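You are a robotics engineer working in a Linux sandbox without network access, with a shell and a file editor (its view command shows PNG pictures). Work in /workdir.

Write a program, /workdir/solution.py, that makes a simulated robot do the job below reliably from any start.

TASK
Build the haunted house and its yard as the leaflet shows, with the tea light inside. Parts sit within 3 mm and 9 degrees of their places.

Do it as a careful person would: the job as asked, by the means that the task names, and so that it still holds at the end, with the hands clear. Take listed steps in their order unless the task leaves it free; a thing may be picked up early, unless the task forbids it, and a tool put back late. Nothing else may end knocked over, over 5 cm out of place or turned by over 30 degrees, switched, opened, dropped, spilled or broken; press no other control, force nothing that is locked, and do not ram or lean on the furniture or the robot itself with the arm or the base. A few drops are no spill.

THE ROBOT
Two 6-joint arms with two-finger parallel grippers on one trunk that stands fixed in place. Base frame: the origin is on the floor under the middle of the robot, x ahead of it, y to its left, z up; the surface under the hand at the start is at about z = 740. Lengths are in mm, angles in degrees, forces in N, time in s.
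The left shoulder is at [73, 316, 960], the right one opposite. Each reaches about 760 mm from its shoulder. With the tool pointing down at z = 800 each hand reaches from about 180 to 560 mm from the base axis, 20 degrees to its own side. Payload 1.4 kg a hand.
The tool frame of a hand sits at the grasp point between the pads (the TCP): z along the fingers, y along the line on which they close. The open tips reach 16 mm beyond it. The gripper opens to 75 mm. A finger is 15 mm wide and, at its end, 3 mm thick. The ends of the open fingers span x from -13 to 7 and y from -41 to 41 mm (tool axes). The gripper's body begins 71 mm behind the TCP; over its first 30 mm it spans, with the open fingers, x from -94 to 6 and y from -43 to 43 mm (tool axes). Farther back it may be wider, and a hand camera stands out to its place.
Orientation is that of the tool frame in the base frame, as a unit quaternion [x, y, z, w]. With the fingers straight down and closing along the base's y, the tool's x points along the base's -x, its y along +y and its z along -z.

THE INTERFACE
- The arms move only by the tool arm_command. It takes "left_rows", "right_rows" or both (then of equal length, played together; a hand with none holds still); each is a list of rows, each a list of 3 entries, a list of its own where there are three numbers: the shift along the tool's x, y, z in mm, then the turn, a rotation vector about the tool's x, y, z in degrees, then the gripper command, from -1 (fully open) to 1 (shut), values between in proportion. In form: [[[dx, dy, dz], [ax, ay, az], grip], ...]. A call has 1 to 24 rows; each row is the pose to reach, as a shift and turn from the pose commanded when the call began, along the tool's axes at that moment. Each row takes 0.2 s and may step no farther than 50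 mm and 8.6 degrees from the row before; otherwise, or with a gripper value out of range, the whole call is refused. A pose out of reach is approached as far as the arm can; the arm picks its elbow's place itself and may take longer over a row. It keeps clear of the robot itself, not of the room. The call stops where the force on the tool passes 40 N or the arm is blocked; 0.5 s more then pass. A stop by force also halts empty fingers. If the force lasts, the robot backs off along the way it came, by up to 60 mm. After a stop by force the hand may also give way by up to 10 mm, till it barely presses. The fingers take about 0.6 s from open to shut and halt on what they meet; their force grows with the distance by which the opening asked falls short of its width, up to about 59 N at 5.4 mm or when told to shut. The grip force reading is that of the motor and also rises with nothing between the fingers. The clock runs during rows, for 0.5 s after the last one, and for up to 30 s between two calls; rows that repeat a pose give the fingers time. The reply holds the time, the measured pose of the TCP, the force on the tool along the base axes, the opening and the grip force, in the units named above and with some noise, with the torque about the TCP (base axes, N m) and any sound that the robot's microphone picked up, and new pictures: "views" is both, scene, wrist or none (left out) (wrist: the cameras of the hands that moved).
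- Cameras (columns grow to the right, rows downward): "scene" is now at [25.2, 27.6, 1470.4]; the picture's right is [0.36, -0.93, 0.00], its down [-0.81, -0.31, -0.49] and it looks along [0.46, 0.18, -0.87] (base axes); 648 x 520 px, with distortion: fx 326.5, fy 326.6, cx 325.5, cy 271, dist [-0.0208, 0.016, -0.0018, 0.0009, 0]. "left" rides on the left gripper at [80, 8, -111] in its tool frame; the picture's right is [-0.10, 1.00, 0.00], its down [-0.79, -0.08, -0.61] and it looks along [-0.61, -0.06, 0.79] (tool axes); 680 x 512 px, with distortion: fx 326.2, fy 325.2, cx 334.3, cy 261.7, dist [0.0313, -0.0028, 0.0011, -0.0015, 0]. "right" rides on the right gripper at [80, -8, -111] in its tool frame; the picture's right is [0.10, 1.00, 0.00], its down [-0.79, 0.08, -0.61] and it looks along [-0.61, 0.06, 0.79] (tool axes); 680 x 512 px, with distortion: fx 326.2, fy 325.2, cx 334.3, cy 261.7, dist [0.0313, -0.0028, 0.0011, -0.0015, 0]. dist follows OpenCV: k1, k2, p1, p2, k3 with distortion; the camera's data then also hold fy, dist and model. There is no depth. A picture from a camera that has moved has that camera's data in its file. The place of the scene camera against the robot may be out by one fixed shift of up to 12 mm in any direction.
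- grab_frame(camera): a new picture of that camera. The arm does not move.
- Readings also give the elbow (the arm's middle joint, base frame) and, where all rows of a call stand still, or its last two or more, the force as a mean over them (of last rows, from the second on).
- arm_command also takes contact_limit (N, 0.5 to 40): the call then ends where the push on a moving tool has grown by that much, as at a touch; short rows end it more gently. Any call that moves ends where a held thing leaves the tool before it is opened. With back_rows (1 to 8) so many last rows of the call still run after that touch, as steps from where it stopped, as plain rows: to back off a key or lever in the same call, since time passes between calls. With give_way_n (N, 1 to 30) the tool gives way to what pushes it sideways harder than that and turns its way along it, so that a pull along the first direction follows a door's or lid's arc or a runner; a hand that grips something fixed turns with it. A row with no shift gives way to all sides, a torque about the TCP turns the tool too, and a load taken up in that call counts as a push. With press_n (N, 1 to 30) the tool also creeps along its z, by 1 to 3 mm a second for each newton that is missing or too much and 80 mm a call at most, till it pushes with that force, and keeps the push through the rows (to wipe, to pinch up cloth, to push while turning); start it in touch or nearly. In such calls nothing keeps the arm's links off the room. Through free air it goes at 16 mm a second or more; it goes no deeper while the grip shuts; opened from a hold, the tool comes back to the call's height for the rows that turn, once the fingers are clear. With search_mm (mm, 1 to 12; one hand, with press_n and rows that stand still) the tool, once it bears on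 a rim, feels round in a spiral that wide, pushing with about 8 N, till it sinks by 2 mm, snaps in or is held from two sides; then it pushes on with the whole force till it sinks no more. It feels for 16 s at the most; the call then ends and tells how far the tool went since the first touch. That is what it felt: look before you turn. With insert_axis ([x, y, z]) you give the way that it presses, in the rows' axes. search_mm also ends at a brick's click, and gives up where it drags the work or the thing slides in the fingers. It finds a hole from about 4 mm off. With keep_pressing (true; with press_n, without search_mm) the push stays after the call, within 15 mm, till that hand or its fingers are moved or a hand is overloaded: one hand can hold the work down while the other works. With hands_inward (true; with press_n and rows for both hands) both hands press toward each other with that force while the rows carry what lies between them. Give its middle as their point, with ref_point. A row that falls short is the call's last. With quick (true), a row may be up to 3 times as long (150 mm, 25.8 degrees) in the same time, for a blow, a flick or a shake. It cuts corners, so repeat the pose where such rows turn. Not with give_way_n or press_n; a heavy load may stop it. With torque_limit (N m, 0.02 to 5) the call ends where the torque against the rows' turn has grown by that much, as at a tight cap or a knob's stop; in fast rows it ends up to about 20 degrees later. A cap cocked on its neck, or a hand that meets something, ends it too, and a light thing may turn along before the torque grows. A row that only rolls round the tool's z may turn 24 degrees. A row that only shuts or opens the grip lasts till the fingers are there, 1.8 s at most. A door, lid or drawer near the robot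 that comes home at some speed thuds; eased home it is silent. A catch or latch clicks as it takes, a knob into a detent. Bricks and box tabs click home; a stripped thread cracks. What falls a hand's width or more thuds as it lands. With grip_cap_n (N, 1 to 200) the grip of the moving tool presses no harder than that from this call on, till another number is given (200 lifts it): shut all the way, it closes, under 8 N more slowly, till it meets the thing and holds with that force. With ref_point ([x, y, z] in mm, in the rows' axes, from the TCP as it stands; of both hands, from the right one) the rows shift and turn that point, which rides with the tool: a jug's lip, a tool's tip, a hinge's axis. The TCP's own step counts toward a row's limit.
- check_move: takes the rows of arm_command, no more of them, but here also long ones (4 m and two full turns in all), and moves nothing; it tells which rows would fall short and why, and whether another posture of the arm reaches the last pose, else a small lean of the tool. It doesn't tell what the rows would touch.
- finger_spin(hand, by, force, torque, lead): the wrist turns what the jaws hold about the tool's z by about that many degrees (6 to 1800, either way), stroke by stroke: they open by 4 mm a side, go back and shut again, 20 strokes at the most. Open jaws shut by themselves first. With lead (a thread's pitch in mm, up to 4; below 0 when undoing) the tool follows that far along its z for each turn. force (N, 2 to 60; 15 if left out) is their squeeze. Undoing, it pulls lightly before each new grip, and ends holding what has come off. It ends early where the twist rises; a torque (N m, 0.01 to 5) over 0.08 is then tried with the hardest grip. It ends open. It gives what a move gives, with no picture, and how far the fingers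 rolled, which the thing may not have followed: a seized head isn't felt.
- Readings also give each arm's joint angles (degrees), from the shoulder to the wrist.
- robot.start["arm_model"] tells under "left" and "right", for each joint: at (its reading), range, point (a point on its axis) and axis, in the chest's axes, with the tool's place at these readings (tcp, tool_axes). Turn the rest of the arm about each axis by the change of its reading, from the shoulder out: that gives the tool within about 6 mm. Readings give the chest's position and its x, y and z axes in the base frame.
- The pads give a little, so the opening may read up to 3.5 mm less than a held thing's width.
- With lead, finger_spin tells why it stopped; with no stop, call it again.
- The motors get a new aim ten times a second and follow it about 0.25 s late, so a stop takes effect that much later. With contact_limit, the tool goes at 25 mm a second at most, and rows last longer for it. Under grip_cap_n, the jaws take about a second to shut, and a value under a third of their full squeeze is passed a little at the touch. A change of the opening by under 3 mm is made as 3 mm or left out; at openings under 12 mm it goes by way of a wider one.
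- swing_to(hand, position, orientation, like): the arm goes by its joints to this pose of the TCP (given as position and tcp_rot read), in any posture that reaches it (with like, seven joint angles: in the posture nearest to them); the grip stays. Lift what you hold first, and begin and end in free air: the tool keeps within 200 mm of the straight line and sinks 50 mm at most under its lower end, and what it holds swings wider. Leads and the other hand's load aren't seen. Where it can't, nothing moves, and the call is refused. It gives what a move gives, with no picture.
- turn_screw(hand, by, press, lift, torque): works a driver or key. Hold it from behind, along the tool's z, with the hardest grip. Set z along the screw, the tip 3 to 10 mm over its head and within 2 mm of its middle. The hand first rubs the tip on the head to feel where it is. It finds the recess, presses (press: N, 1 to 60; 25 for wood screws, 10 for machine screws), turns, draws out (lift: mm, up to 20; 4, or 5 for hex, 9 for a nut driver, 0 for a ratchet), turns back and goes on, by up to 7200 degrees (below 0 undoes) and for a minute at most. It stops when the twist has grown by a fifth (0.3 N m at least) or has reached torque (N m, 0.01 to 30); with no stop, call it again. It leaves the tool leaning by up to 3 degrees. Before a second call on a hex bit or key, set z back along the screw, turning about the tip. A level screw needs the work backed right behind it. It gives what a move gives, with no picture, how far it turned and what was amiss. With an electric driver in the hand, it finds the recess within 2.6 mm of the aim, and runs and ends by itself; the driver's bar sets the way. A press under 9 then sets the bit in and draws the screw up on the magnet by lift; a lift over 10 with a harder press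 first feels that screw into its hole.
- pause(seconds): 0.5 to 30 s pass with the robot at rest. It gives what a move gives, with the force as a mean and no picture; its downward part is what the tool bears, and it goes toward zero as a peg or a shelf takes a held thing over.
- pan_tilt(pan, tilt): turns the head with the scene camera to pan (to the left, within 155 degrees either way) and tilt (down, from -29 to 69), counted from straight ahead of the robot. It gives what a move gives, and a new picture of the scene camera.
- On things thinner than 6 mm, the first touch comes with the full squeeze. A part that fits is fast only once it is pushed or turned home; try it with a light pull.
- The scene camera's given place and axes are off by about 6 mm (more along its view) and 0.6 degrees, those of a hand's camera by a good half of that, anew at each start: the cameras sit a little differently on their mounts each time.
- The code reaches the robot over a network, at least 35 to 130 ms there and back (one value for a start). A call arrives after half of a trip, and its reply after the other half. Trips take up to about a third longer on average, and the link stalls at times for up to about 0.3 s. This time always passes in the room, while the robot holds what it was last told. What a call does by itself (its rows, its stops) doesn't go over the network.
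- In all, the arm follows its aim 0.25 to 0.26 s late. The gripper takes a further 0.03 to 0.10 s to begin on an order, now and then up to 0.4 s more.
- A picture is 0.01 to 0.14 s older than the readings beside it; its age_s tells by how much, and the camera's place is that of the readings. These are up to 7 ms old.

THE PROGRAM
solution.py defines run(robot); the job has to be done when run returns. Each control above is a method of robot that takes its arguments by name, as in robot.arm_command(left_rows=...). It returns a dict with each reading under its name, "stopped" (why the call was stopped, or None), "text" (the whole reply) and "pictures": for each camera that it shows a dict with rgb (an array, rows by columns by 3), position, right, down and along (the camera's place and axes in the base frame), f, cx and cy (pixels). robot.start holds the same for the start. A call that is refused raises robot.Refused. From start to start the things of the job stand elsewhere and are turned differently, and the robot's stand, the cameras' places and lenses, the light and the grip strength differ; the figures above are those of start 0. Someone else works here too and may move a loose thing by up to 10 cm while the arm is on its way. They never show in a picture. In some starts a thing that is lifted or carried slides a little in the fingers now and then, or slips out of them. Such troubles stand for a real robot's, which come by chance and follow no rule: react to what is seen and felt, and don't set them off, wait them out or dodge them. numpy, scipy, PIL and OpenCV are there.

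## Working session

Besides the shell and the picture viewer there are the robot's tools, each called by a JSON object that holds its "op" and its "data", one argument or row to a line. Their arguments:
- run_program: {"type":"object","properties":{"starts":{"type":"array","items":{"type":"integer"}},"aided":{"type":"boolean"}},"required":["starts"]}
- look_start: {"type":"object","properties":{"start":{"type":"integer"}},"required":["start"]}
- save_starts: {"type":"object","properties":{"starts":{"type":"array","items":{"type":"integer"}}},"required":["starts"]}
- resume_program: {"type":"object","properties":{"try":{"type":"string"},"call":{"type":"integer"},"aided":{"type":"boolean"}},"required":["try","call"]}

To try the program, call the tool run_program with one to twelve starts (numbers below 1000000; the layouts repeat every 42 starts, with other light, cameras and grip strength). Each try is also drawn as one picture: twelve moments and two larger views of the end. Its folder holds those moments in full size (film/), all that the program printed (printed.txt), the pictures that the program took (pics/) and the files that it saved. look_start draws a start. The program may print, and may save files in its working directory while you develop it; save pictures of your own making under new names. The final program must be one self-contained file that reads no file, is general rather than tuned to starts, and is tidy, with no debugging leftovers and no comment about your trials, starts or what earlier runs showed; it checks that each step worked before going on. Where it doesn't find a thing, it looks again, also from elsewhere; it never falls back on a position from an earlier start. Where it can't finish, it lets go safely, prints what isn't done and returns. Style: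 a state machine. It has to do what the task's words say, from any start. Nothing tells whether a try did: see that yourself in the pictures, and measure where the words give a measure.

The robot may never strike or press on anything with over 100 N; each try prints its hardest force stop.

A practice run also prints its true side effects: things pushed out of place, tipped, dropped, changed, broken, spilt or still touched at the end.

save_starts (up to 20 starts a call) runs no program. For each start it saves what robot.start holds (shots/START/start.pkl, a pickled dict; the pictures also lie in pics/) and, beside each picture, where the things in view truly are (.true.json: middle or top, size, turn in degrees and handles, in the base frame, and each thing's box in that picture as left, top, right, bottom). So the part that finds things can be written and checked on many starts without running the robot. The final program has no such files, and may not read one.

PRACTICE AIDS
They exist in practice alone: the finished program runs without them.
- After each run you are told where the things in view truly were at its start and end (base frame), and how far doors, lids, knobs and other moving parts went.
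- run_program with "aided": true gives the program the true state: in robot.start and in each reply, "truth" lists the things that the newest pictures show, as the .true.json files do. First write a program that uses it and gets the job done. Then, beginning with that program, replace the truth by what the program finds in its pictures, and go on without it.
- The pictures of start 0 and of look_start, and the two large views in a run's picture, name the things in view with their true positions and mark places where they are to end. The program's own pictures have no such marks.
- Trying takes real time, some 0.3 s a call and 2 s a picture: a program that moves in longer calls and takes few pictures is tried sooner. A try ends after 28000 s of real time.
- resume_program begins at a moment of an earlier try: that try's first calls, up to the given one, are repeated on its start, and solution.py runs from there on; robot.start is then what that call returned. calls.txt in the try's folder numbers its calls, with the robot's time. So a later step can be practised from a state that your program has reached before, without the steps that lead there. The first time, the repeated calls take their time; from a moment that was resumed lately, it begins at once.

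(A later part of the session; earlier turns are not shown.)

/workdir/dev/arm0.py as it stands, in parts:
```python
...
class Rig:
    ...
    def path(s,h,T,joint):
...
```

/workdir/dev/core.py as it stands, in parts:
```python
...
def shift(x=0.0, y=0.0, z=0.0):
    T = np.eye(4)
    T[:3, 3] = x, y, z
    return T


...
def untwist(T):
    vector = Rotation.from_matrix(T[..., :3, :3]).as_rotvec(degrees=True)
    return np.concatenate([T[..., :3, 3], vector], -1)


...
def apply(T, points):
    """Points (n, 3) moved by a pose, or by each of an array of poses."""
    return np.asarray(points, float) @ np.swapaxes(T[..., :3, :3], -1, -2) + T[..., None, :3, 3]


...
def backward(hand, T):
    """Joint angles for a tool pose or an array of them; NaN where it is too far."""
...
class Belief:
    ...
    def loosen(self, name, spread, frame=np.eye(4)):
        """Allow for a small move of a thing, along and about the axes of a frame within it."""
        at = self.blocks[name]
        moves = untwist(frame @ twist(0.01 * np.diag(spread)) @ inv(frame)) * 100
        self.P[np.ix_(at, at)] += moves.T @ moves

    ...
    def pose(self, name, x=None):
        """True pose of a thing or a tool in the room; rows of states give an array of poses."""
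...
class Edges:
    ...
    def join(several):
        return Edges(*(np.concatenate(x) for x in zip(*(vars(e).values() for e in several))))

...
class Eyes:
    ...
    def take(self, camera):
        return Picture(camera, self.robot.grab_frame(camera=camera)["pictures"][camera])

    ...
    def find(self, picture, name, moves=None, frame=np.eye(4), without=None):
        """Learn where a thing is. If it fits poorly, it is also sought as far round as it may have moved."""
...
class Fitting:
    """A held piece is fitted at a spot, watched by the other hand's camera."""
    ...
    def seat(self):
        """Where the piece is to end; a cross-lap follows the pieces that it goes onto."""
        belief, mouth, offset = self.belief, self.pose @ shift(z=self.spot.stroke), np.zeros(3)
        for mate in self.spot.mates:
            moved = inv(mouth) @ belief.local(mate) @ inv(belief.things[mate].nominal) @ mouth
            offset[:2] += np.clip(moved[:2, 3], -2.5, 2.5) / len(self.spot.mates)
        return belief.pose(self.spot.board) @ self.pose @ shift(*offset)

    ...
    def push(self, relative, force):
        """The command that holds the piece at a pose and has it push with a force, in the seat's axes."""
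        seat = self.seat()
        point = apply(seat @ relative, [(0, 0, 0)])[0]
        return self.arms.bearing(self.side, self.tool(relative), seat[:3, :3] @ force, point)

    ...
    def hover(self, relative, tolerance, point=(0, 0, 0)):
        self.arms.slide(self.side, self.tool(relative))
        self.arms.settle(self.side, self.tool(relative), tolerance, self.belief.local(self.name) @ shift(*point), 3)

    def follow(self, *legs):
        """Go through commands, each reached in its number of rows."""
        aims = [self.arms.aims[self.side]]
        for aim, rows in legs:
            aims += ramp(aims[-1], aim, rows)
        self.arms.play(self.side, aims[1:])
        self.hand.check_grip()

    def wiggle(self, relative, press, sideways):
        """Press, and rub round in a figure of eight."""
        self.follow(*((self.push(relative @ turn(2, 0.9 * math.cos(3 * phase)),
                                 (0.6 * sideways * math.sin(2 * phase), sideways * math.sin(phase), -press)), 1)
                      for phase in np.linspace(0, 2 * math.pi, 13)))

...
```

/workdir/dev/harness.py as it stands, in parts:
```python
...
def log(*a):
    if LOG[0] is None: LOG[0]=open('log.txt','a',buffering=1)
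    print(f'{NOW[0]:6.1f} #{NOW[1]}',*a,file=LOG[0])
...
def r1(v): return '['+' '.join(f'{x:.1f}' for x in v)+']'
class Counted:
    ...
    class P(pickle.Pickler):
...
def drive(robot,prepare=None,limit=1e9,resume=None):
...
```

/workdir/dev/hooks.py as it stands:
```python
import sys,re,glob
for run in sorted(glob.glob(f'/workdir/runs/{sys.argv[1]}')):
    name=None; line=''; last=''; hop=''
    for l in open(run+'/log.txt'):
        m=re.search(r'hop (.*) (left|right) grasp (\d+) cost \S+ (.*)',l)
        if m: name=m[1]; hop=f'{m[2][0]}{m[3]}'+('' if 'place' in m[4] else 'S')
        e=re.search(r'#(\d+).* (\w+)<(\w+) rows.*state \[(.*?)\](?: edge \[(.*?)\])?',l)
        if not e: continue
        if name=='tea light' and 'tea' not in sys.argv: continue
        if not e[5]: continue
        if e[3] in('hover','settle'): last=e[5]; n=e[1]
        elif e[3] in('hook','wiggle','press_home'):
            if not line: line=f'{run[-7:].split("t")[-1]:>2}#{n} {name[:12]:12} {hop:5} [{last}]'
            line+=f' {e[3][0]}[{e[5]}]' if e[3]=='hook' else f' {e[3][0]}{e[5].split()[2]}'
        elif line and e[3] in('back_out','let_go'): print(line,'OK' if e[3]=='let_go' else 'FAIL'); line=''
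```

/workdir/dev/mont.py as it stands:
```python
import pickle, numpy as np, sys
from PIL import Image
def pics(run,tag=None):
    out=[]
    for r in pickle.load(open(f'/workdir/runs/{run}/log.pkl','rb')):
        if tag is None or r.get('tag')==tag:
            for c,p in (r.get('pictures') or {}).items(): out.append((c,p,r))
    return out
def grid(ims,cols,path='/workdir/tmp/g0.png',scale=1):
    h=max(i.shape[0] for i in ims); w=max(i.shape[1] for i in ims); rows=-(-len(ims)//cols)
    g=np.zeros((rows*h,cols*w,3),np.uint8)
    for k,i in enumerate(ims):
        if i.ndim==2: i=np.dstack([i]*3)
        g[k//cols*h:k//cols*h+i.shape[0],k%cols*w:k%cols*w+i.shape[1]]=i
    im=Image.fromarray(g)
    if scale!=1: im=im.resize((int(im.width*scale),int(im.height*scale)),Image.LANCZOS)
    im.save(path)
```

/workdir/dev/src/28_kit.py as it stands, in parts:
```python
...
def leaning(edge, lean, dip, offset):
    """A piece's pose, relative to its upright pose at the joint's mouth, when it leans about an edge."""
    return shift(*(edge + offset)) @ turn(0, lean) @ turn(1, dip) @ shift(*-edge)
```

```bash
cd /workdir/dev; python3 hooks.py '018_*' | grep -v roof | cut -c1-170; cat ../tmp/plan.txt | grep -E "FAIL|\||E:" | cut -c1-230
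```

```text
 0#96 left wall    l15   [-1.2 -2.6 2.6] h[0.7 2.7 -2.2] h[-1.3 6.0 -1.4] FAIL
 0#106 left wall    l15   [-2.3 -3.9 4.1] h[0.3 3.1 -2.0] h[0.1 3.5 -5.1] p-7.6 OK
 0#130 right wall   l14   [-1.4 -2.5 2.7] h[1.2 2.3 -0.7] h[1.6 3.1 -0.6] w-0.5 w-0.2 FAIL
 0#143 right wall   l14   [-2.8 -4.7 0.9] h[2.4 2.5 -1.5] h[2.4 3.2 -1.2] w-0.9 w-1.3 FAIL
 0#154 right wall   l14   [-1.5 -3.8 1.6] h[1.6 1.9 -1.2] h[1.6 2.5 -0.3] w-0.7 w-0.1 FAIL
 0#164 right wall   l14   [-4.0 -4.4 0.5] h[0.2 3.7 -0.9] h[-0.2 2.8 -0.9] w-0.8 w-0.9 FAIL
 0#178 right wall   l14   [-2.1 -1.2 1.7] h[0.3 2.3 -0.6] h[0.4 3.7 -0.5] w-0.3 w-0.7 FAIL
 0#190 right wall   l14   [-1.2 -5.2 1.4] h[1.6 2.8 -0.7] h[1.6 2.3 -0.4] w-0.5 w-0.7 FAIL
 0#202 right wall   l14   [-2.8 -2.4 1.8] h[0.7 3.8 -1.1] h[0.4 3.9 -0.3] w-0.3 w-0.1 FAIL
 0#212 right wall   l14   [-2.6 -6.2 3.4] h[0.7 3.0 -1.3] h[0.9 4.0 -0.7] w-0.9 w-1.1 FAIL
 0#225 right wall   l14   [0.4 -3.3 4.8] h[2.6 2.5 -0.5] h[2.4 3.7 -0.3] w-0.0 w-0.2 FAIL
 0#235 right wall   l14   [-3.5 -4.0 2.2] h[1.9 5.2 -0.6] h[1.3 4.8 -0.5] FAIL
 0#246 right wall   l14   [-3.6 -1.1 0.6] h[0.1 2.6 -1.5] h[0.5 3.1 -1.1] w-0.9 w-1.2 FAIL
 0#257 right wall   l14   [-0.2 -5.1 2.6] h[2.5 3.3 -0.6] h[1.8 3.0 -0.4] w0.0 w-0.2 FAIL
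15#61 left wall    l14   [-1.4 -2.9 1.4] h[1.2 0.8 -1.1] h[1.4 1.2 -1.3] w-1.0 w-1.1 FAIL
15#72 left wall    l14   [-2.4 -4.6 2.8] h[2.2 2.6 -1.5] h[2.3 2.4 -0.8] w-0.8 w-1.0 FAIL
15#82 left wall    l14   [-1.6 -3.0 0.9] h[0.6 1.6 -2.4] h[1.4 2.3 -5.4] p-7.9 OK
15#107 right wall   l14   [-2.4 -1.9 1.4] h[2.0 2.5 -0.7] h[2.5 3.5 -0.7] w-0.6 w-0.7 FAIL
15#117 right wall   l14   [-0.3 -5.3 3.2] h[2.8 2.5 -1.1] h[2.8 2.4 -0.8] w-0.4 w-0.0 FAIL
15#127 right wall   l14   [-1.2 -4.0 2.9] h[3.0 3.6 -1.8] h[3.2 3.9 -1.1] FAIL
15#135 right wall   l14   [-2.4 -4.6 2.2] h[1.4 3.6 -1.8] h[1.9 4.5 -1.7] FAIL
15#146 right wall   l14   [-2.2 -3.0 1.1] h[1.9 2.7 -1.3] h[3.5 4.3 -1.0] FAIL
15#154 right wall   l14   [-0.4 -5.4 1.1] h[2.2 -0.6 -1.3] h[4.4 4.3 -0.7] FAIL
15#162 right wall   l14   [-0.2 -3.7 4.5] h[1.9 1.8 -2.0] h[2.5 3.4 -1.9] w-1.4 w-1.6 FAIL
15#172 right wall   l14   [-2.5 -4.5 1.6] h[1.2 1.4 -3.4] h[2.3 2.5 -5.8] p-8.9 OK
17#64 left wall    l17   [-0.3 -2.7 2.4] h[1.0 2.8 -2.0] h[1.1 2.5 -4.3] p-7.5 OK
17#87 right wall   l12   [-1.9 -3.2 1.6] h[0.2 3.1 -0.9] h[1.6 4.1 -0.5] w0.1 w-0.1 FAIL
17#97 right wall   l12   [-1.2 -4.9 3.5] h[0.3 2.4 -2.0] h[1.2 3.0 -1.6] w-1.3 w-1.6 FAIL
17#107 right wall   l12   [-1.0 -3.7 1.8] h[1.2 1.5 -1.7] h[2.3 4.5 -1.7] FAIL
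17#115 right wall   l12   [-3.2 -4.2 1.5] h[0.4 3.9 -1.8] h[1.3 5.1 -1.6] FAIL
17#126 right wall   l12   [-2.7 -2.8 2.3] h[-0.7 2.2 -2.4] h[-0.3 2.4 -1.0] w-8.1 p-7.8 OK
34#64 left wall    l12   [-2.5 -3.9 2.1] h[1.4 3.7 -1.5] h[2.0 4.7 -1.1] FAIL
34#72 left wall    l12   [-2.8 -5.3 2.3] h[0.7 4.9 -2.3] h[1.3 5.7 -1.8] FAIL
34#81 left wall    l12   [-0.0 -2.9 2.9] h[1.0 1.9 -2.2] h[1.8 3.0 -1.2] w-1.2 w-1.3 FAIL
34#93 left wall    l12   [-3.3 -4.1 2.1] h[0.7 3.9 -2.2] h[1.1 5.5 -1.7] FAIL
34#104 left wall    l12   [-2.1 -0.8 3.6] h[-0.5 2.0 -1.9] h[1.7 3.2 -3.8] p-8.0 OK
34#129 right wall   l10   [-2.0 -2.8 3.4] h[2.1 3.5 -0.7] h[2.3 4.3 -1.2] FAIL
34#137 right wall   l10   [-2.5 -4.3 1.5] h[2.4 6.3 -1.7] h[3.5 7.3 -0.7] FAIL
34#145 right wall   l10   [-0.7 -3.1 3.0] h[3.1 5.3 -1.9] h[3.0 5.3 -1.3] FAIL
34#154 right wall   l10   [-3.9 -3.9 1.1] h[0.5 4.7 -2.3] h[1.6 6.1 -1.2] FAIL
34#168 right wall   l10   [-2.4 -1.3 1.1] h[-0.2 3.1 -2.4] h[0.7 5.3 -1.9] FAIL
34#177 right wall   l10   [-1.1 -6.0 1.6] h[-0.5 -3.2 -1.6] h[2.7 4.5 -1.9] FAIL
34#186 right wall   l10   [-2.5 -3.2 2.1] h[2.8 4.4 -1.4] h[3.1 5.1 -0.7] FAIL
34#196 right wall   l10   [-2.4 -4.1 2.5] h[2.2 4.1 -1.0] h[3.2 5.6 -0.4] FAIL
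34#207 right wall   l10   [-0.5 -3.2 3.2] h[1.1 3.1 -1.7] h[2.0 4.7 -1.4] FAIL
34#215 right wall   l10   [-2.6 -4.2 3.6] h[0.4 4.7 -2.5] h[1.1 5.1 -2.4] FAIL
34#223 right wall   l10   [-2.4 -2.4 3.0] h[0.2 1.8 -3.2] h[2.0 3.1 -5.6] p-8.3 OK
34#247 window gable l42S  [-2.2 -2.8 1.9] h[0.5 -1.7 -0.0] h[4.3 3.1 -3.7] p-7.2 OK
39#63 left wall    l12   [-1.5 -3.7 2.2] h[0.6 3.0 -1.8] h[1.1 4.5 -1.3] FAIL
39#72 left wall    l12   [-2.5 -5.2 3.5] h[2.2 4.9 -1.5] h[2.6 5.4 -1.5] FAIL
39#80 left wall    l12   [0.2 -2.9 3.0] h[1.6 2.7 -2.7] h[1.9 4.4 -2.4] FAIL
39#88 left wall    l12   [-3.0 -3.6 1.9] h[0.4 4.9 -2.0] h[0.8 6.0 -1.7] FAIL
39#99 left wall    l12   [-2.4 -2.2 2.3] h[-1.2 1.9 -2.8] h[-0.5 2.9 -1.1] w-1.1 w-1.1 FAIL
39#110 left wall    l12   [-1.6 -5.7 2.6] h[-1.1 -2.0 -1.4] h[1.2 3.9 -1.6] w-1.9 w-1.8 FAIL
39#120 left wall    l12   [-1.9 -2.5 3.4] h[-1.1 2.4 -3.4] h[1.2 3.2 -5.3] p-9.0 OK
39#146 right wall   l10   [-2.9 -3.4 1.2] h[-0.1 2.1 -1.7] h[0.8 4.4 -2.2] w-1.5 w-1.7 FAIL
39#157 right wall   l10   [-2.3 -4.8 4.1] h[2.1 6.2 -2.3] h[2.6 6.6 -2.0] FAIL
39#167 right wall   l10   [-1.6 -2.3 2.1] h[1.6 2.2 -2.4] h[2.4 5.7 -2.2] FAIL
39#176 right wall   l10   [-3.3 -4.0 2.3] h[-0.4 3.1 -2.6] h[0.1 4.2 -2.6] w-2.2 w-2.2 FAIL
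39#192 right wall   l10   [-2.4 -1.2 1.6] h[-0.1 2.0 -3.3] h[1.1 2.7 -5.7] p-8.7 OK
 4#68 left wall    l12   [-1.4 -1.6 2.2] h[-0.3 1.7 -2.6] h[1.0 3.1 -5.3] p-8.1 OK
 4#91 right wall   l12   [-1.0 -2.6 1.9] h[1.5 3.7 -1.4] h[1.9 3.9 -1.0] w-0.9 w-1.0 FAIL
 4#103 right wall   l12   [-2.0 -3.8 2.5] h[0.9 -0.7 -1.3] h[1.9 3.4 -1.4] w-7.8 p-8.2 OK
 6#59 left wall    l12   [-1.4 -2.4 3.0] h[0.8 3.1 -1.9] h[1.0 3.9 -1.4] w-1.1 w-1.7 FAIL
 6#69 left wall    l12   [-2.0 -3.8 2.6] h[-0.8 5.7 -2.2] h[-0.9 6.1 -1.9] FAIL
 6#77 left wall    l12   [-1.0 -2.3 1.9] h[0.8 2.1 -2.6] h[1.1 3.3 -5.3] p-8.3 OK
 6#101 right wall   l12   [-2.3 -3.0 2.8] h[0.8 2.7 -1.2] h[1.7 4.1 -0.8] w-0.5 w-0.9 FAIL
 6#113 right wall   l12   [-1.6 -4.1 2.2] h[0.4 -2.0 -1.5] h[2.3 4.4 -1.5] FAIL
 6#123 right wall   l12   [-1.3 -3.1 3.2] h[1.5 1.8 -1.5] h[2.5 3.8 -1.2] FAIL
 6#131 right wall   l12   [-3.7 -4.0 3.2] h[-1.8 2.2 -2.7] h[-0.9 3.4 -1.7] w-1.5 w-1.3 FAIL
 6#146 right wall   l12   [-2.6 -2.2 2.5] h[1.2 3.0 -1.5] h[2.2 5.0 -1.8] FAIL
 6#155 right wall   l12   [-0.2 -5.1 2.8] h[2.5 -2.6 -1.5] h[3.6 6.5 -1.7] FAIL
 6#163 right wall   l12   [-2.4 -2.9 2.1] h[1.1 5.4 -2.3] h[1.2 5.4 -2.1] FAIL
 6#173 right wall   l12   [-2.3 -4.3 2.8] h[1.2 4.0 -1.5] h[1.5 5.0 -2.1] FAIL
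 6#185 right wall   l12   [-0.3 -4.3 3.3] h[2.6 4.0 -1.3] h[3.0 4.7 -1.5] FAIL
 6#193 right wall   l12   [-2.7 -3.9 2.1] h[0.3 3.9 -2.7] h[1.5 5.5 -2.3] FAIL
 6#202 right wall   l12   [-2.4 -1.5 1.3] h[1.6 3.2 -1.6] h[1.8 3.4 -1.5] w-1.7 w-1.3 FAIL
 6#213 right wall   l12   [-0.7 -5.0 1.9] h[0.4 -2.8 -1.9] h[3.6 6.3 -1.7] FAIL
 5 base 450,129,-177 front 316 cpu 81+29 lrack(-40,0,-6;ttree1) base(-30,-20,0;base2) | FAIL:lrboard stop:pumpk15 E:pumpk pumpk=7 stop:ghost8 stop:rgrave9 stop:lfence8
11 base 500,45,10 front 323 cpu 100+35 aside:rrboard base(-120,0,10;base2) stop:rrboard9 stop:ghost5 | FAIL:lgrave stop:rgrave12 E:rgrave rgrave=7
18 base 465,15,10 front 340 cpu 85+29 lrack(-40,0,0;ttree1) base(-60,0,0;base2) stop:rrboard10 stop:ghost5 | rrack(-22,0,0;rgrave1) FAIL:lgrave E:rgrave rgrave=8
24 base 443,115,178 front 289 cpu 55+7 base(-90,0,-0;base2) stop:lrboard10 stop:ghost6 E:rgrave rgrave=12 | base(60,-20,-0;ghost2)
25 base 383,-49,-5 front 233 cpu 47+27 stop:rrboard9 stop:ftree13 E:ftree ftree=8 | base(-30,20,10;pumpk1) stop:ghost8 E:rgrave rgrave=7
31 base 539,-42,4 front 311 cpu 65+11 aside:rrboard base(-150,-20,-0;base2) stop:ftree16 E:ftree ftree=10 stop:ghost8 E:rgrave rgrave=7
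 0 base 504,149,-89 front 290 cpu 27+2 base(-90,20,-10;base2) E:ridge ridge=7 stop:pumpk5 stop:ghost5
19 base 457,163,-94 front 286 cpu 4+3 E:ridge ridge=9 stop:pumpk5 stop:ghost5
32 base 454,108,-91 front 263 cpu 5+6 stop:tlight9 E:ridge ridge=7 stop:ftree5 stop:pumpk5
37 base 491,167,-87 front 275 cpu 4+5 E:ridge ridge=9 stop:rrboard9 stop:ftree8 stop:pumpk5
```

```bash
cd /workdir/dev; ./lg 018_start6 96 135 -m -f -l | cut -c1-165
```

```text
202#96 r travel<post_watcherx15 lag [-0.1 0.9 -1.8] w 47.1
202#97 r base: ok sh 0.93 am 335 su 2 d [0.1 -0.8 -0.6 0.0 -0.0 0.1]
202#97 r right wall: ok sh 0.89 am 205 su 0 d [-0.0 0.2 0.3 0.0 -0.1 0.0]
202#98 l base: ok sh 0.84 am 635 su 1 d [-0.4 0.3 0.1 -0.0 0.0 0.1]
202#98 l right wall: ok sh 0.78 am 165 su 2 d [0.5 -0.1 0.2 0.0 -0.0 -0.1]
204#99 l slide<hoverx1 lag [0.1 -0.6 -2.0] w 3.1 state [-3.3 -2.5 10.0 -15.9 2.8 -0.0] edge [-3.4 -2.7 0.9]
205#100 l slide<settlex1 lag [1.0 -1.0 0.1] w 3.1 state [-3.2 -1.3 9.6 -15.8 2.8 -0.5] edge [-3.2 -1.6 0.6]
205#101 l slide<settlex1 lag [1.0 -1.3 1.9] w 3.1 state [-2.3 -2.8 11.8 -15.9 2.7 -0.1] edge [-2.3 -3.0 2.8]
208#102 l follow<hookx8 lag [-1.6 12.5 -12.4] w 3.1 state [0.8 3.1 7.7 -15.1 2.3 -0.6] edge [0.8 2.7 -1.2]
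209#103 l follow<hookx5 lag [-2.2 8.4 -13.5] w 3.1 state [1.8 4.1 6.9 -2.9 -0.4 0.1] edge [1.7 4.1 -0.8]
212#104 l follow<wigglex13 lag [-5.8 2.6 -13.3] w 3.1 state [1.0 1.9 7.2 -1.8 -0.2 0.6] edge [0.9 2.1 -0.5]
216#105 l follow<wigglex13 lag [-6.6 1.0 -13.0] w 3.1 state [0.7 1.8 6.8 -1.8 -0.2 0.4] edge [0.6 1.9 -0.9]
217#106 l relax<back_outx2 lag [0.0 0.2 -0.8] w 3.1 state [1.2 2.3 7.7 -1.8 -0.3 0.4] edge [1.2 2.4 -0.0]
218#107 l slide<draw_outx3 lag [1.8 -0.8 7.2] w 3.1 state [-0.2 2.0 16.7 -1.7 0.1 0.3] edge [-0.2 2.1 9.0]
220#108 l slide<back_outx5 lag [1.0 -0.9 2.0] w 3.1 state [-1.8 -1.5 22.4 -15.8 2.6 -0.6] edge [-1.8 -1.9 13.4]
220#109 r base: ok sh 0.92 am 329 su 0 d [0.3 0.6 -0.1 0.1 -0.0 -0.2]
220#109 r right wall: ok sh 0.88 am 204 su 1 d [0.0 0.3 -0.8 0.0 0.2 0.0]
220#110 l base: ok sh 0.81 am 599 su 2 d [-0.3 -0.8 0.3 -0.1 0.1 0.1]
220#110 l right wall: ok sh 0.77 am 165 su 2 d [0.5 -0.0 0.2 0.0 -0.1 -0.0]
222#111 l slide<hoverx2 lag [-0.4 -0.8 -3.2] w 3.1 state [-2.1 -1.9 11.2 -15.7 2.9 -0.0] edge [-2.1 -2.1 2.1]
222#112 l slide<settlex1 lag [1.5 -2.8 3.4] w 3.1 state [-1.8 -3.3 11.8 -15.8 2.7 -0.4] edge [-1.8 -3.6 2.7]
223#113 l slide<settlex1 lag [0.8 -2.5 0.5] w 3.1 state [-1.6 -3.8 11.3 -15.9 2.7 -0.3] edge [-1.6 -4.1 2.2]
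225#114 l follow<hookx8 lag [-1.2 16.7 -12.0] w 3.1 state [0.4 -1.5 7.4 -15.5 2.2 -1.1] edge [0.4 -2.0 -1.5]
227#115 l follow<hookx5 lag [-3.0 8.2 -12.6] w 3.1 state [2.3 4.4 6.2 -2.8 -0.3 0.1] edge [2.3 4.4 -1.5]
228#116 l relax<back_outx2 lag [1.2 0.8 -0.7] w 3.1 state [0.9 3.4 6.9 -2.9 -0.1 0.1] edge [0.9 3.4 -0.9]
229#117 l slide<draw_outx3 lag [1.1 -0.7 5.2] w 3.1 state [0.7 3.6 18.8 -2.8 0.0 0.1] edge [0.7 3.6 11.0]
231#118 l slide<back_outx5 lag [1.0 -0.6 2.3] w 3.1 state [-3.0 -4.8 22.0 -15.4 2.8 -0.9] edge [-3.0 -5.3 12.9]
231#119 r base: ok sh 0.94 am 336 su 0 d [0.2 -0.0 0.1 0.0 0.0 0.1]
231#119 r right wall: ok sh 0.85 am 199 su 0 d [-0.0 0.3 0.4 0.0 -0.0 0.0]
231#120 l base: ok sh 0.74 am 563 su 4 d [-0.9 -0.0 0.0 -0.0 0.2 -0.1]
231#120 l right wall: ok sh 0.78 am 167 su 0 d [0.1 -0.0 -0.1 -0.0 -0.0 -0.0]
233#121 l slide<hoverx2 lag [0.5 0.7 -4.0] w 3.1 state [-1.9 -2.9 12.0 -15.9 2.5 -0.5] edge [-1.9 -3.2 3.0]
234#122 l slide<settlex1 lag [1.5 0.5 0.4] w 3.1 state [-2.4 -2.6 9.4 -15.8 2.8 -0.5] edge [-2.5 -3.0 0.3]
234#123 l slide<settlex1 lag [2.4 -0.4 4.0] w 3.1 state [-1.3 -2.8 12.3 -15.9 2.8 -0.5] edge [-1.3 -3.1 3.2]
237#124 l follow<hookx8 lag [-1.2 14.9 -12.0] w 3.1 state [1.5 2.2 7.4 -15.3 2.2 -0.7] edge [1.5 1.8 -1.5]
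238#125 l follow<hookx5 lag [-3.2 8.7 -13.1] w 3.1 state [2.5 3.8 6.5 -2.9 -0.4 -0.0] edge [2.5 3.8 -1.2]
239#126 l relax<back_outx2 lag [0.6 0.8 -1.0] w 3.1 state [1.7 2.8 7.5 -3.1 -0.1 -0.1] edge [1.7 2.7 -0.3]
241#127 l slide<draw_outx3 lag [3.1 -1.1 5.6] w 3.1 state [-0.7 3.6 18.4 -2.9 0.2 -0.1] edge [-0.7 3.5 10.5]
242#128 l slide<back_outx5 lag [2.3 -0.5 3.3] w 3.1 state [-3.0 -3.3 21.0 -15.5 2.7 -0.7] edge [-3.0 -3.7 12.0]
242#129 r base: ok sh 0.94 am 336 su 0 d [0.5 0.0 0.1 0.0 -0.0 0.0]
242#129 r right wall: ok sh 0.88 am 205 su 0 d [-0.0 -0.0 -0.3 -0.0 0.1 0.0]
242#130 l base: ok sh 0.81 am 621 su 1 d [-0.2 -0.3 0.1 -0.1 0.1 0.0]
242#130 l right wall: ok sh 0.78 am 166 su 1 d [0.3 -0.0 0.0 -0.0 -0.1 -0.0]
244#131 l slide<hoverx2 lag [-0.7 0.1 -4.2] w 3.1 state [-3.7 -3.7 12.2 -15.8 2.6 -0.4] edge [-3.7 -4.0 3.2]
246#132 l follow<hookx8 lag [1.6 14.9 -11.0] w 3.1 state [-1.7 2.5 6.3 -15.1 2.6 -0.3] edge [-1.8 2.2 -2.7]
248#133 l follow<hookx5 lag [-0.6 8.7 -12.9] w 3.1 state [-0.9 3.3 6.3 -3.4 0.4 0.4] edge [-0.9 3.4 -1.7]
251#134 l follow<wigglex13 lag [-3.7 3.4 -12.6] w 3.1 state [-1.8 1.0 6.3 -2.0 0.3 0.4] edge [-1.8 1.1 -1.5]
254#135 l follow<wigglex13 lag [-3.9 3.7 -12.8] w 3.1 state [-1.5 0.8 6.5 -1.9 0.2 0.6] edge [-1.5 1.0 -1.3]
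```

```bash
cd /workdir/dev; ./lg 018_start6 72 90 -m -f -l | cut -c1-165; python3 show.py 018_start6 99 100
```

```text
162#72 l relax<back_outx2 lag [-0.5 -0.4 -1.2] w 3.1 state [-0.5 5.6 7.2 -3.1 0.1 0.3] edge [-0.5 5.7 -0.7]
163#73 l slide<draw_outx3 lag [2.4 -0.7 4.8] w 3.1 state [-1.5 6.6 18.8 -3.1 0.2 0.3] edge [-1.5 6.7 11.0]
165#74 l slide<back_outx5 lag [0.5 0.2 0.3] w 3.1 state [-3.6 -5.4 19.1 -15.5 2.7 -0.5] edge [-3.6 -5.7 10.0]
165#75 r base: ok sh 0.92 am 471 su 0 d [0.2 0.6 -0.0 0.0 0.0 -0.1]
165#75 r left wall: ok sh 0.79 am 251 su 2 d [0.9 -0.4 1.0 -0.0 -0.7 -0.0]
165#76 l base: ok sh 0.90 am 410 su 3 d [-0.5 -0.8 -0.1 -0.0 0.1 0.1]
165#76 l left wall: ok sh 0.75 am 150 su 1 d [0.3 -0.0 -0.0 -0.0 -0.1 -0.0]
167#77 l slide<hoverx1 lag [1.7 -0.4 -1.1] w 3.1 state [-1.0 -2.0 10.9 -15.9 2.6 -0.4] edge [-1.0 -2.3 1.9]
169#78 l follow<hookx8 lag [0.4 13.1 -8.9] w 3.1 state [0.8 2.4 6.4 -15.3 2.5 -0.4] edge [0.8 2.1 -2.6]
171#79 l follow<hookx5 lag [-1.8 7.2 -7.2] w 3.1 state [1.1 3.3 2.5 -3.3 -0.1 0.2] edge [1.1 3.3 -5.3]
172#80 l follow<press_homex3 lag [-3.0 2.4 -7.1] w 3.1 state [0.3 0.6 -0.6 -0.7 0.0 -0.1] edge [0.3 0.6 -8.3]
172#81 r base: ok sh 0.97 am 466 su 1 d [-0.1 0.3 0.1 -0.1 0.0 -0.0]
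172#81 r left wall: ok sh 0.66 am 179 su 0 d [0.2 0.0 0.6 0.0 -0.0 -0.0]
172#82 l base: ok sh 0.91 am 333 su 4 d [-0.5 -0.7 -0.7 -0.1 0.1 0.1]
172#82 l left wall: ok sh 0.81 am 144 su 0 d [0.3 0.0 -0.0 -0.0 -0.1 0.0]
174#83 l relax<let_gox2 lag [-0.5 0.4 -0.7] w 3.1 state [1.0 -0.6 0.7 -0.9 0.1 -0.2] edge [1.0 -0.7 -7.0]
176#84 l jaws<let_gox2 lag [-0.5 0.1 -0.5] w 13.2 state [0.7 -1.0 0.5 -0.9 0.1 -0.3] edge [0.7 -1.1 -7.3]
178#85 l slide<withdrawx7 lag [1.7 -0.2 4.7] w 13.2
178#85 CHECK left wall cpu 54
178#86 r base: ok sh 0.97 am 466 su 2 d [0.1 0.2 0.1 -0.1 0.0 -0.1]
178#86 r left wall: ok sh 0.70 am 247 su 0 d [0.3 0.4 0.1 -0.0 0.0 -0.1]
178#86 offset left wall [0.6 0.1]
178#86 r left wall: ok sh 0.69 am 245 su 2 d [0.3 0.3 0.1 -0.2 0.0 -0.1]
178#86 PLAN right wall cpu 55
178#86 hop right wall left grasp 12 cost 0.0 to place
178#86 PICK right wall cpu 55
182#87 l travel<gox14 lag [-1.3 0.5 1.5] w 21.1
182#88 l left rack: ok sh 0.83 am 779 su 1 d [0.4 0.8 0.1 0.1 -0.1 0.0]
182#88 l right wall: ok sh 0.87 am 224 su 0 d [-0.2 0.0 -0.1 0.0 0.0 0.0]
184#89 l slide<take_holdx5 lag [-2.1 -1.6 -1.8] w 21.1
184#90 l left rack: ok sh 0.75 am 746 su 1 d [0.1 -0.1 -0.1 -0.1 -0.0 0.1]
184#90 l right wall: ok sh 0.89 am 284 su 1 d [0.1 0.0 -0.2 -0.1 0.1 0.0]Traceback (most recent call last):
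  File "/workdir/dev/show.py", line 13, in <module>
    f=[p for p in pics if not p.split('/')[-1].startswith('000')][[int(c[0]) for c in calls if c[-1] in('grab_frame','pan_tilt')].index(n)]
                                                                  ~~~~~~~~~~~~~~~~~~~~~~~~~~~~~~~~~~~~~~~~~~~~~~~~~~~~~~~~~~~~~~~~~~~~~^^^
ValueError: 99 is not in list
```

```bash
cd /workdir/dev; python3 hooks.py '018_*' tea | grep -E "roof|tea" | cut -c1-170
```

```text
 0#68 tea light    l18   [0.8 -4.4 0.5] h[1.1 -0.4 -8.4] h[2.4 -0.9 -8.1] p-7.5 OK
12#36 tea light    r43   [-0.0 -4.5 3.0] h[2.3 -1.5 -8.0] h[2.1 -0.8 -7.2] p-6.2 w-5.8 p-5.4 w-6.0 FAIL
12#49 tea light    r43   [1.0 -5.4 2.4] h[1.9 0.3 -7.7] h[2.2 1.6 -7.0] p-5.6 w-5.7 p-6.0 w-5.6 FAIL
12#64 tea light    r43   [-1.6 -4.8 2.9] h[2.0 0.5 -7.6] h[1.8 1.7 -6.3] p-5.6 w-5.0 p-5.1 w-5.6 FAIL
12#76 tea light    r43   [0.3 -4.0 3.9] h[2.0 0.4 -7.4] h[2.3 1.0 -6.8] p-5.8 w-5.6 p-5.8 w-5.8 FAIL
12#88 tea light    r43   [0.4 -2.3 4.7] h[2.2 0.2 -7.9] h[2.1 1.2 -6.8] p-6.1 w-5.9 p-6.1 w-5.9 FAIL
12#101 tea light    r43   [-0.4 -5.6 4.3] h[1.8 0.4 -6.1] h[1.7 0.3 -6.3] p-5.9 w-5.7 p-5.2 w-5.4 FAIL
12#115 tea light    r43   [0.3 -4.3 2.8] h[1.7 0.2 -7.4] h[1.5 0.9 -6.5] p-5.1 w-5.4 p-5.6 w-5.9 FAIL
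12#127 tea light    r43   [0.8 -5.5 3.6] h[2.1 0.4 -8.2] h[2.0 0.2 -6.6] p-6.1 w-5.5 p-5.9 w-5.3 FAIL
12#139 tea light    r43   [0.7 -3.5 2.2] h[1.8 -0.1 -7.5] h[2.0 1.2 -6.8] p-5.6 w-5.9 p-6.0 w-5.4 FAIL
12#153 tea light    r43   [0.4 -5.8 2.3] h[1.6 0.9 -6.6] h[1.7 0.9 -6.2] p-5.2 w-5.1 p-5.4 w-5.0 FAIL
12#166 tea light    r43   [-0.3 -2.6 3.2] h[1.7 0.4 -6.8] h[1.9 1.4 -6.2] p-5.7 w-4.8 p-5.3 w-5.7 FAIL
12#179 tea light    r43   [1.1 -6.2 2.4] h[2.0 -0.2 -5.3] h[2.3 0.5 -6.7] p-5.6 w-5.0 p-5.4 w-5.4 FAIL
13#38 tea light    r57   [0.5 -3.7 4.3] h[0.6 1.4 -6.8] h[0.8 2.1 -7.1] p-6.3 w-6.4 p-6.3 w-5.8 FAIL
15#37 tea light    r16   [1.3 -2.5 0.5] h[0.6 1.5 -7.3] h[1.1 2.3 -8.1] p-8.0 OK
15#285 left roof bo l0    [0.5 -2.6 2.3] h[0.1 -1.2 -0.5] h[-0.4 -1.8 -0.4] p-0.2 w-1.1 p-1.2 w-1.4 FAIL
15#299 left roof bo l0    [0.5 -5.7 3.3] h[-0.7 -3.9 -0.7] h[-0.9 -4.5 -0.0] p0.9 w-3.4 p-3.5 w-3.4 FAIL
15#313 left roof bo l0    [1.1 -4.2 3.9] h[-0.5 -1.3 -0.3] h[-0.4 -2.4 -0.2] p0.1 w-0.3 p-0.3 w-0.2 FAIL
15#326 left roof bo l0    [-1.2 -5.1 3.1] h[-1.2 -4.1 -0.6] h[-1.8 -4.9 -0.2] p0.4 w-1.6 p-1.7 w-1.8 FAIL
15#341 left roof bo l0    [0.2 -1.7 3.0] h[-1.2 -0.2 -0.5] h[-1.9 -1.2 -0.0] p-0.2 w-0.3 p-0.1 w-0.1 FAIL
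15#354 left roof bo l0    [1.2 -5.8 2.3] h[-0.1 -4.2 -0.3] h[-0.4 -5.1 0.4] p0.7 w-1.9 p-1.6 w-2.0 FAIL
15#366 left roof bo l0    [0.6 -4.8 4.8] h[0.8 -0.5 -0.3] h[0.5 -1.1 0.1] p0.5 w-0.2 p-0.5 w-0.7 FAIL
15#379 left roof bo l0    [1.0 -5.0 3.2] h[-0.8 -3.6 -0.6] h[-0.8 -4.3 0.0] p0.9 w-3.5 p-3.7 w-4.1 FAIL
17#41 tea light    r10   [-1.2 -2.4 1.3] h[-0.3 0.6 -7.7] h[-0.9 2.5 -6.7] p-7.2 OK
17#256 left roof bo l6    [0.4 -3.7 1.3] h[-0.7 -0.7 0.0] h[-2.9 -0.5 -1.1] p-1.0 w-1.6 p-1.9 w-1.7 FAIL
17#271 left roof bo l6    [1.5 -6.0 1.9] h[-1.0 -5.0 -0.6] h[-3.2 -4.3 -1.4] p-1.8 w-2.2 p-2.2 w-2.9 FAIL
17#284 left roof bo l6    [0.7 -3.9 3.0] h[-1.0 -1.9 -0.8] h[-3.4 -2.0 -1.5] p-1.0 w-2.2 p-2.4 w-2.7 FAIL
17#297 left roof bo l6    [0.7 -5.5 2.1] h[-0.7 -4.4 -0.5] h[-2.3 -4.6 -1.2] p-1.4 w-2.9 p-3.0 w-3.4 FAIL
17#313 left roof bo l6    [-0.5 -3.0 2.7] h[-1.4 -0.4 -0.5] h[-2.1 -0.7 -0.9] p-0.9 w-1.2 p-1.1 w-2.5 FAIL
17#326 left roof bo l6    [-0.1 -6.7 2.8] h[-0.6 -6.2 -1.0] h[-2.8 -6.1 -1.7] p-1.6 w-2.1 p-1.6 w-2.8 FAIL
17#339 left roof bo l6    [0.3 -2.7 3.1] h[-0.1 -0.5 -3.4] h[-1.1 -0.6 -6.4] p-6.7 OK
17#362 right roof b r26   [0.5 -2.4 3.5] h[-1.0 -0.5 -0.0] h[-3.3 -2.4 -1.0] p-0.9 w-1.4 p-0.9 w-1.4 FAIL
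17#375 right roof b r26   [0.9 -4.8 3.0] h[0.2 -3.8 0.4] h[-2.3 -6.3 -0.8] p-1.4 w-2.5 p-2.4 w-2.6 FAIL
17#387 right roof b r26   [1.1 -2.8 1.8] h[0.8 -2.1 0.2] h[-1.5 -3.5 -0.5] p-1.3 w-1.6 p-1.7 w-1.9 FAIL
17#399 right roof b r26   [1.3 -4.7 2.1] h[1.2 -3.3 -0.1] h[-1.1 -5.1 -1.5] p-1.3 w-2.8 p-2.9 w-2.8 FAIL
34#39 tea light    r10   [-1.1 -2.5 0.8] h[-1.2 1.0 -9.1] h[-1.8 5.9 -9.7] p-9.6 OK
34#366 left roof bo l4    [1.7 -4.5 3.5] h[-1.1 -2.1 -0.8] h[-2.1 -2.1 -1.4] p-0.4 w-1.1 p-1.2 w-2.8 FAIL
34#381 left roof bo l4    [1.0 -7.1 1.2] h[0.7 -5.3 -0.8] h[-0.5 -5.3 -1.2] p-0.4 w-3.5 p-3.5 w-3.6 FAIL
34#396 left roof bo l4    [0.5 -2.9 2.2] h[0.6 -2.2 0.0] h[-0.5 -2.3 -0.5] p-0.3 w-1.6 p-1.8 w-1.9 FAIL
34#411 left roof bo l4    [0.9 -5.2 2.8] h[-0.2 -4.2 -0.7] h[-1.7 -5.2 -1.2] p-1.2 w-1.5 p-1.3 w-1.1 FAIL
35#41 tea light    r2    [-0.8 -3.9 1.9] h[-0.5 0.6 -7.8] h[-0.3 3.0 -7.9] p-7.8 FAIL
39#40 tea light    r51   [-0.7 -2.6 1.2] h[-1.7 0.0 -8.8] h[2.8 3.7 -9.0] p-8.2 OK
39#315 left roof bo l6    [2.1 -2.5 2.3] h[1.1 -0.2 -0.7] h[0.5 -1.2 -1.2] p-0.7 w-4.5 p-4.4 w-5.0 FAIL
39#329 left roof bo l6    [0.5 -5.5 4.7] h[0.2 -3.7 -1.3] h[0.7 -4.4 -1.0] p-0.3 w-3.4 p-3.6 w-3.9 FAIL
39#343 left roof bo l6    [0.7 -3.5 3.7] h[0.4 -1.3 -1.0] h[0.5 -2.4 -1.3] p-0.5 w-5.2 p-5.0 w-5.4 FAIL
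39#358 left roof bo l6    [1.1 -3.6 2.3] h[-0.9 -3.4 -1.0] h[-0.7 -4.0 -1.0] p-0.3 w-0.9 p-0.5 w-1.0 FAIL
 4#42 tea light    r53   [-0.1 -2.2 3.2] h[0.1 0.4 -7.9] h[1.8 4.7 -8.9] p-9.1 OK
 4#216 left roof bo l2    [1.8 -3.2 3.3] h[-0.4 -3.4 -0.9] h[-1.7 -4.0 -1.6] p-1.6 w-1.6 p-1.6 w-1.9 FAIL
 4#229 left roof bo l2    [1.1 -5.2 3.5] h[-0.1 0.8 0.1] h[-1.3 0.0 -6.6] p-6.9 OK
 4#251 right roof b r28   [1.2 -3.1 3.2] h[-0.9 -1.1 -0.0] h[-2.4 -2.4 -1.5] p-1.7 w-1.4 p-1.4 w-1.5 FAIL
 4#264 right roof b r28   [1.1 -5.7 2.5] h[1.3 -2.5 0.3] h[-0.0 -4.4 -1.1] p-1.5 w-1.7 p-1.5 w-1.5 FAIL
 4#276 right roof b r28   [1.2 -2.7 3.9] h[0.9 -2.2 -0.3] h[-1.5 -3.0 -1.3] p-1.6 w-1.9 p-1.7 w-1.7 FAIL
 4#288 right roof b r28   [0.4 -4.1 3.2] h[0.2 -2.7 -0.1] h[-2.0 -4.1 -1.4] p-1.3 w-1.6 p-1.5 w-1.3 FAIL
 4#303 right roof b r28   [0.9 -1.7 2.5] h[0.2 -0.3 -0.4] h[-1.1 -2.2 -1.3] p-1.3 w-2.2 p-1.9 w-1.9 FAIL
 4#315 right roof b r28   [-0.6 -5.6 3.4] h[-0.6 -2.2 -0.6] h[-3.0 -3.6 -1.4] p-1.7 w-2.0 p-1.8 w-1.6 FAIL
 4#327 right roof b r28   [0.9 -4.4 3.0] h[0.6 -0.9 -0.2] h[-2.0 -3.6 -1.3] p-1.7 w-1.8 p-1.2 w-1.2 FAIL
 4#339 right roof b r28   [0.8 -6.2 3.6] h[1.4 -5.0 -0.8] h[-1.0 -6.6 -1.9] p-1.6 w-2.5 p-2.2 w-2.2 FAIL
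 4#353 right roof b r28   [0.4 -4.1 2.5] h[0.7 -1.5 -0.0] h[-2.2 -3.3 -1.7] p-1.7 w-2.2 p-1.8 w-2.5 FAIL
 4#365 right roof b r28   [-0.9 -4.4 4.6] h[0.4 -4.5 -0.4] h[-0.6 -5.5 -1.4] p-2.0 w-2.1 p-2.1 w-2.5 FAIL
 4#378 right roof b r28   [0.2 -1.2 3.9] h[0.4 1.5 -2.9] h[-1.4 0.9 -5.9] p-3.5 w-3.4 p-3.3 w-8.0 OK
 6#37 tea light    r16   [-0.9 -3.2 3.6] h[0.2 0.3 -7.3] h[1.7 3.0 -8.3] p-8.4 OK
```

```bash
cd /workdir/dev; ./lg 018_start35 30 60 -m -f | cut -c1-150 | tail -22; ./lg 018_start13 36 56 -m | cut -c1-150 | tail -22
```

```text
96#44 r follow<press_homex3 w 36.0 state [-1.0 -1.3 0.2 0.2 0.3 0.2] edge [-0.9 1.3 -7.8]
96#45 l base: ok sh 0.90 am 267 su 2 d [-0.6 -0.5 -0.3 0.0 0.0 -0.1]
96#45 l tea light: ok sh 0.82 am 12 su 2 d [-0.6 0.2 -1.4 0.0 1.1 0.0]
96#46 r base: ok sh 0.89 am 311 su 3 d [1.0 -0.3 -0.3 -0.1 -0.2 -0.0]
96#46 r tea light: ok sh 0.59 am 20 su 13 d [-4.5 -0.0 9.6 -0.0 -21.8 0.0]
98#47 r relax<back_outx2 w 36.0 state [-4.1 -0.6 10.2 0.6 -20.7 0.2] edge [-4.0 0.6 2.0]
99#48 r slide<draw_outx3 w 36.0 state [-4.0 -0.7 19.2 0.6 -20.6 0.2] edge [-3.9 0.7 11.0]
99#48 PRINT fit: a pose is out of the right arm's reach
99#48 RECOVER tea light cpu 33
99#48 CARRY tea light cpu 33
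99#48 PRINT carry: a pose is out of the right arm's reach
99#48 RECOVER tea light cpu 33
99#48 CARRY tea light cpu 33
99#48 PRINT carry: a pose is out of the right arm's reach
99#48 RECOVER tea light cpu 33
99#48 FINISH tea light cpu 33
100#49 r relax<let_gox2 w 36.0
101#50 r jaws<let_gox2 w 47.1
108#52 l travel<parkx26 w 75.0
112#53 r travel<parkx19 w 47.1
112#53 PRINT Not done: tea light, left wall, right wall, window gable, door gable, ridge, left roof board, right roof board, bat
112#53 end rss 176 cpu 33.459539034
86#40 r follow<hookx5 w 36.0 state [1.0 2.2 1.9 -3.1 0.3 0.3] edge [0.8 2.1 -7.1]
88#41 r follow<press_homex3 w 36.0 state [0.8 1.5 1.8 -0.4 0.2 -0.0] edge [0.8 1.5 -6.3]
91#42 r follow<wigglex13 w 36.0 state [1.8 0.5 1.8 -0.4 -0.2 0.7] edge [1.6 0.5 -6.4]
92#43 r follow<press_homex3 w 36.0 state [1.7 0.8 1.7 -0.3 0.0 0.3] edge [1.6 0.8 -6.3]
95#44 r follow<wigglex13 w 36.0 state [1.7 0.3 2.2 -0.0 0.1 0.7] edge [1.5 0.3 -5.8]
96#45 r relax<back_outx2 w 36.0 state [2.0 -0.0 3.3 -0.2 -0.0 0.7] edge [1.8 -0.0 -4.7]
96#45 PRINT fit: a pose is out of the right arm's reach
96#45 RECOVER tea light cpu 28
96#45 CARRY tea light cpu 28
98#46 l travel<parkx8 w 75.0
100#47 r travel<gox4 w 36.0
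100#47 FIT tea light cpu 28
106#48 l travel<post_watcherx20 w 75.0
108#51 r slide<hoverx1 w 36.0 state [0.2 -4.5 14.0 -8.9 -0.5 0.0] edge [0.3 -4.8 3.1]
110#52 r follow<hookx8 w 36.0 state [0.4 1.1 3.2 -8.5 -0.1 0.0] edge [0.4 0.9 -7.6]
112#53 r follow<hookx5 w 36.0 state [0.4 2.8 1.3 -3.3 0.4 0.1] edge [0.3 2.7 -7.8]
112#53 PRINT fit: a pose is out of the right arm's reach
112#53 RECOVER tea light cpu 31
112#53 CARRY tea light cpu 31
121#55 l travel<parkx30 w 75.0
122#56 r travel<gox4 w 36.0
122#56 FIT tea light cpu 33
```

```bash
cd /workdir/dev; cat > exp_hook.py <<'EOF'
from harness import *
import harness
V={}
def hooking2(name,joint,side):
    e,d,l,dip=_hooking(name,joint,side)
    if joint=='slot': return e*(0,1,1),d,math.copysign(V.get('lean',16),l),0.0
    return e,d,l,dip
_hooking=core.hooking; core.hooking=hooking2; harness.hooking=hooking2
def edge_of(F):
    edge,draw,_,_=hooking2(F.name,F.spot.joint,F.manner); T=inv(F.seat()@shift(z=F.spot.stroke))@F.belief.pose(F.name)
    return np.r_[(apply(T,[edge])[0]-edge)*(1,draw,1),untwist(T)[3:]*(draw,1,1)]
def glance(F,tag):
    B=F.belief; before=B.x.copy(),B.P.copy(); a=edge_of(F)
    B.loosen((F.side,'wobble'),[0.1,0.15,0.2,0.6,0.6,0.5]); B.loosen(F.name,[0.5,0.3,0.5,1,0.7,0.7],F.hand.grasp.pose); B.loosen(F.spot.board,NUDGED*0.7)
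    for camera in filter(None,(F.watcher,F.side)):
        p=F.eyes.take(camera); F.eyes.find(p,F.spot.board); F.eyes.find(p,F.name)
    b=edge_of(F); dx=B.x-before[0]; arm=B.arms[F.side]
    lag=np.nan_to_num(backward(F.side,F.arms.aims[F.side])-backward(F.side,arm.reading))
    log(f'EXP {tag} read {r1(a)} seen {r1(b)} wob {r1(10*dx[B.blocks[F.side,"wobble"]])} lagq {r1(10*lag)} piece {r1(dx[B.blocks[F.name]])} board {r1(dx[B.blocks[F.spot.board]][[0,1,5]])}')
    B.x,B.P=before; return b
rng=np.random.default_rng(int(os.getcwd().split('start')[-1]) if 'start' in os.getcwd() else 0)
def insert(F,attempt):
    V.update(lean=rng.choice([16,16,22]),land=rng.choice([-0.8,-1.5,-2.4]),pull=rng.choice([0.6,1.2]),press=rng.choice([2.0,3.0]))
    log('EXP trial',F.name,F.side,' '.join(f'{k}={v}' for k,v in V.items()))
    edge,draw,_,_=hooking2(F.name,F.spot.joint,F.manner); land=V['land']; pull=np.array([0,V['pull']*draw,0]); down=np.array([0,0,-V['press']])
    F.hover(F.leaning(0,land,3),(0.9,0.7,2.5),edge); glance(F,'hover')
    p=F.push(F.leaning(0,land,-1),down); F.follow((p,4),(p,1)); glance(F,'press')
    p=F.push(F.leaning(0,0.3,-2),down+pull); F.follow((p,4),(p,1)); glance(F,'pull ')
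    F.follow((F.push(F.leaning(0,0.3,-4,3.0),pull*0.5+down),6)); b=glance(F,'right')
    if b[2]>-3.2:
        F.wiggle(F.leaning(0,0,-3,2.0),3.0,1.2); b=glance(F,'wiggl')
    log('EXP result','OK' if b[2]<-3.2 else 'FAIL')
    F.belief.loosen(F.spot.board,NUDGED*2); F.landing=(0,-1.5)
    return False
Fitting.insert=insert
EOF
cat > ../solution.py <<'EOF'
import sys; sys.path.insert(0,'/workdir/dev')
from exp_hook import *
def run(robot):
    k=int(os.getcwd().split('start')[-1])
    def prepare(J):
        J.todo=[{0:'right wall',6:'right wall',34:'left wall',39:'right wall',15:'left wall',17:'right wall',4:'left wall',12:'left fence',13:'right gravestone',35:'ghost'}[k]]
        J.finder.examine=lambda n:None
        J.planner.in_the_way=lambda n:None
    core.MOST_FITTINGS=11; core.MOST_TROUBLES=1
    drive(robot, prepare, 330)
EOF
python3 -c "import exp_hook"
```

```text
(no output)
```

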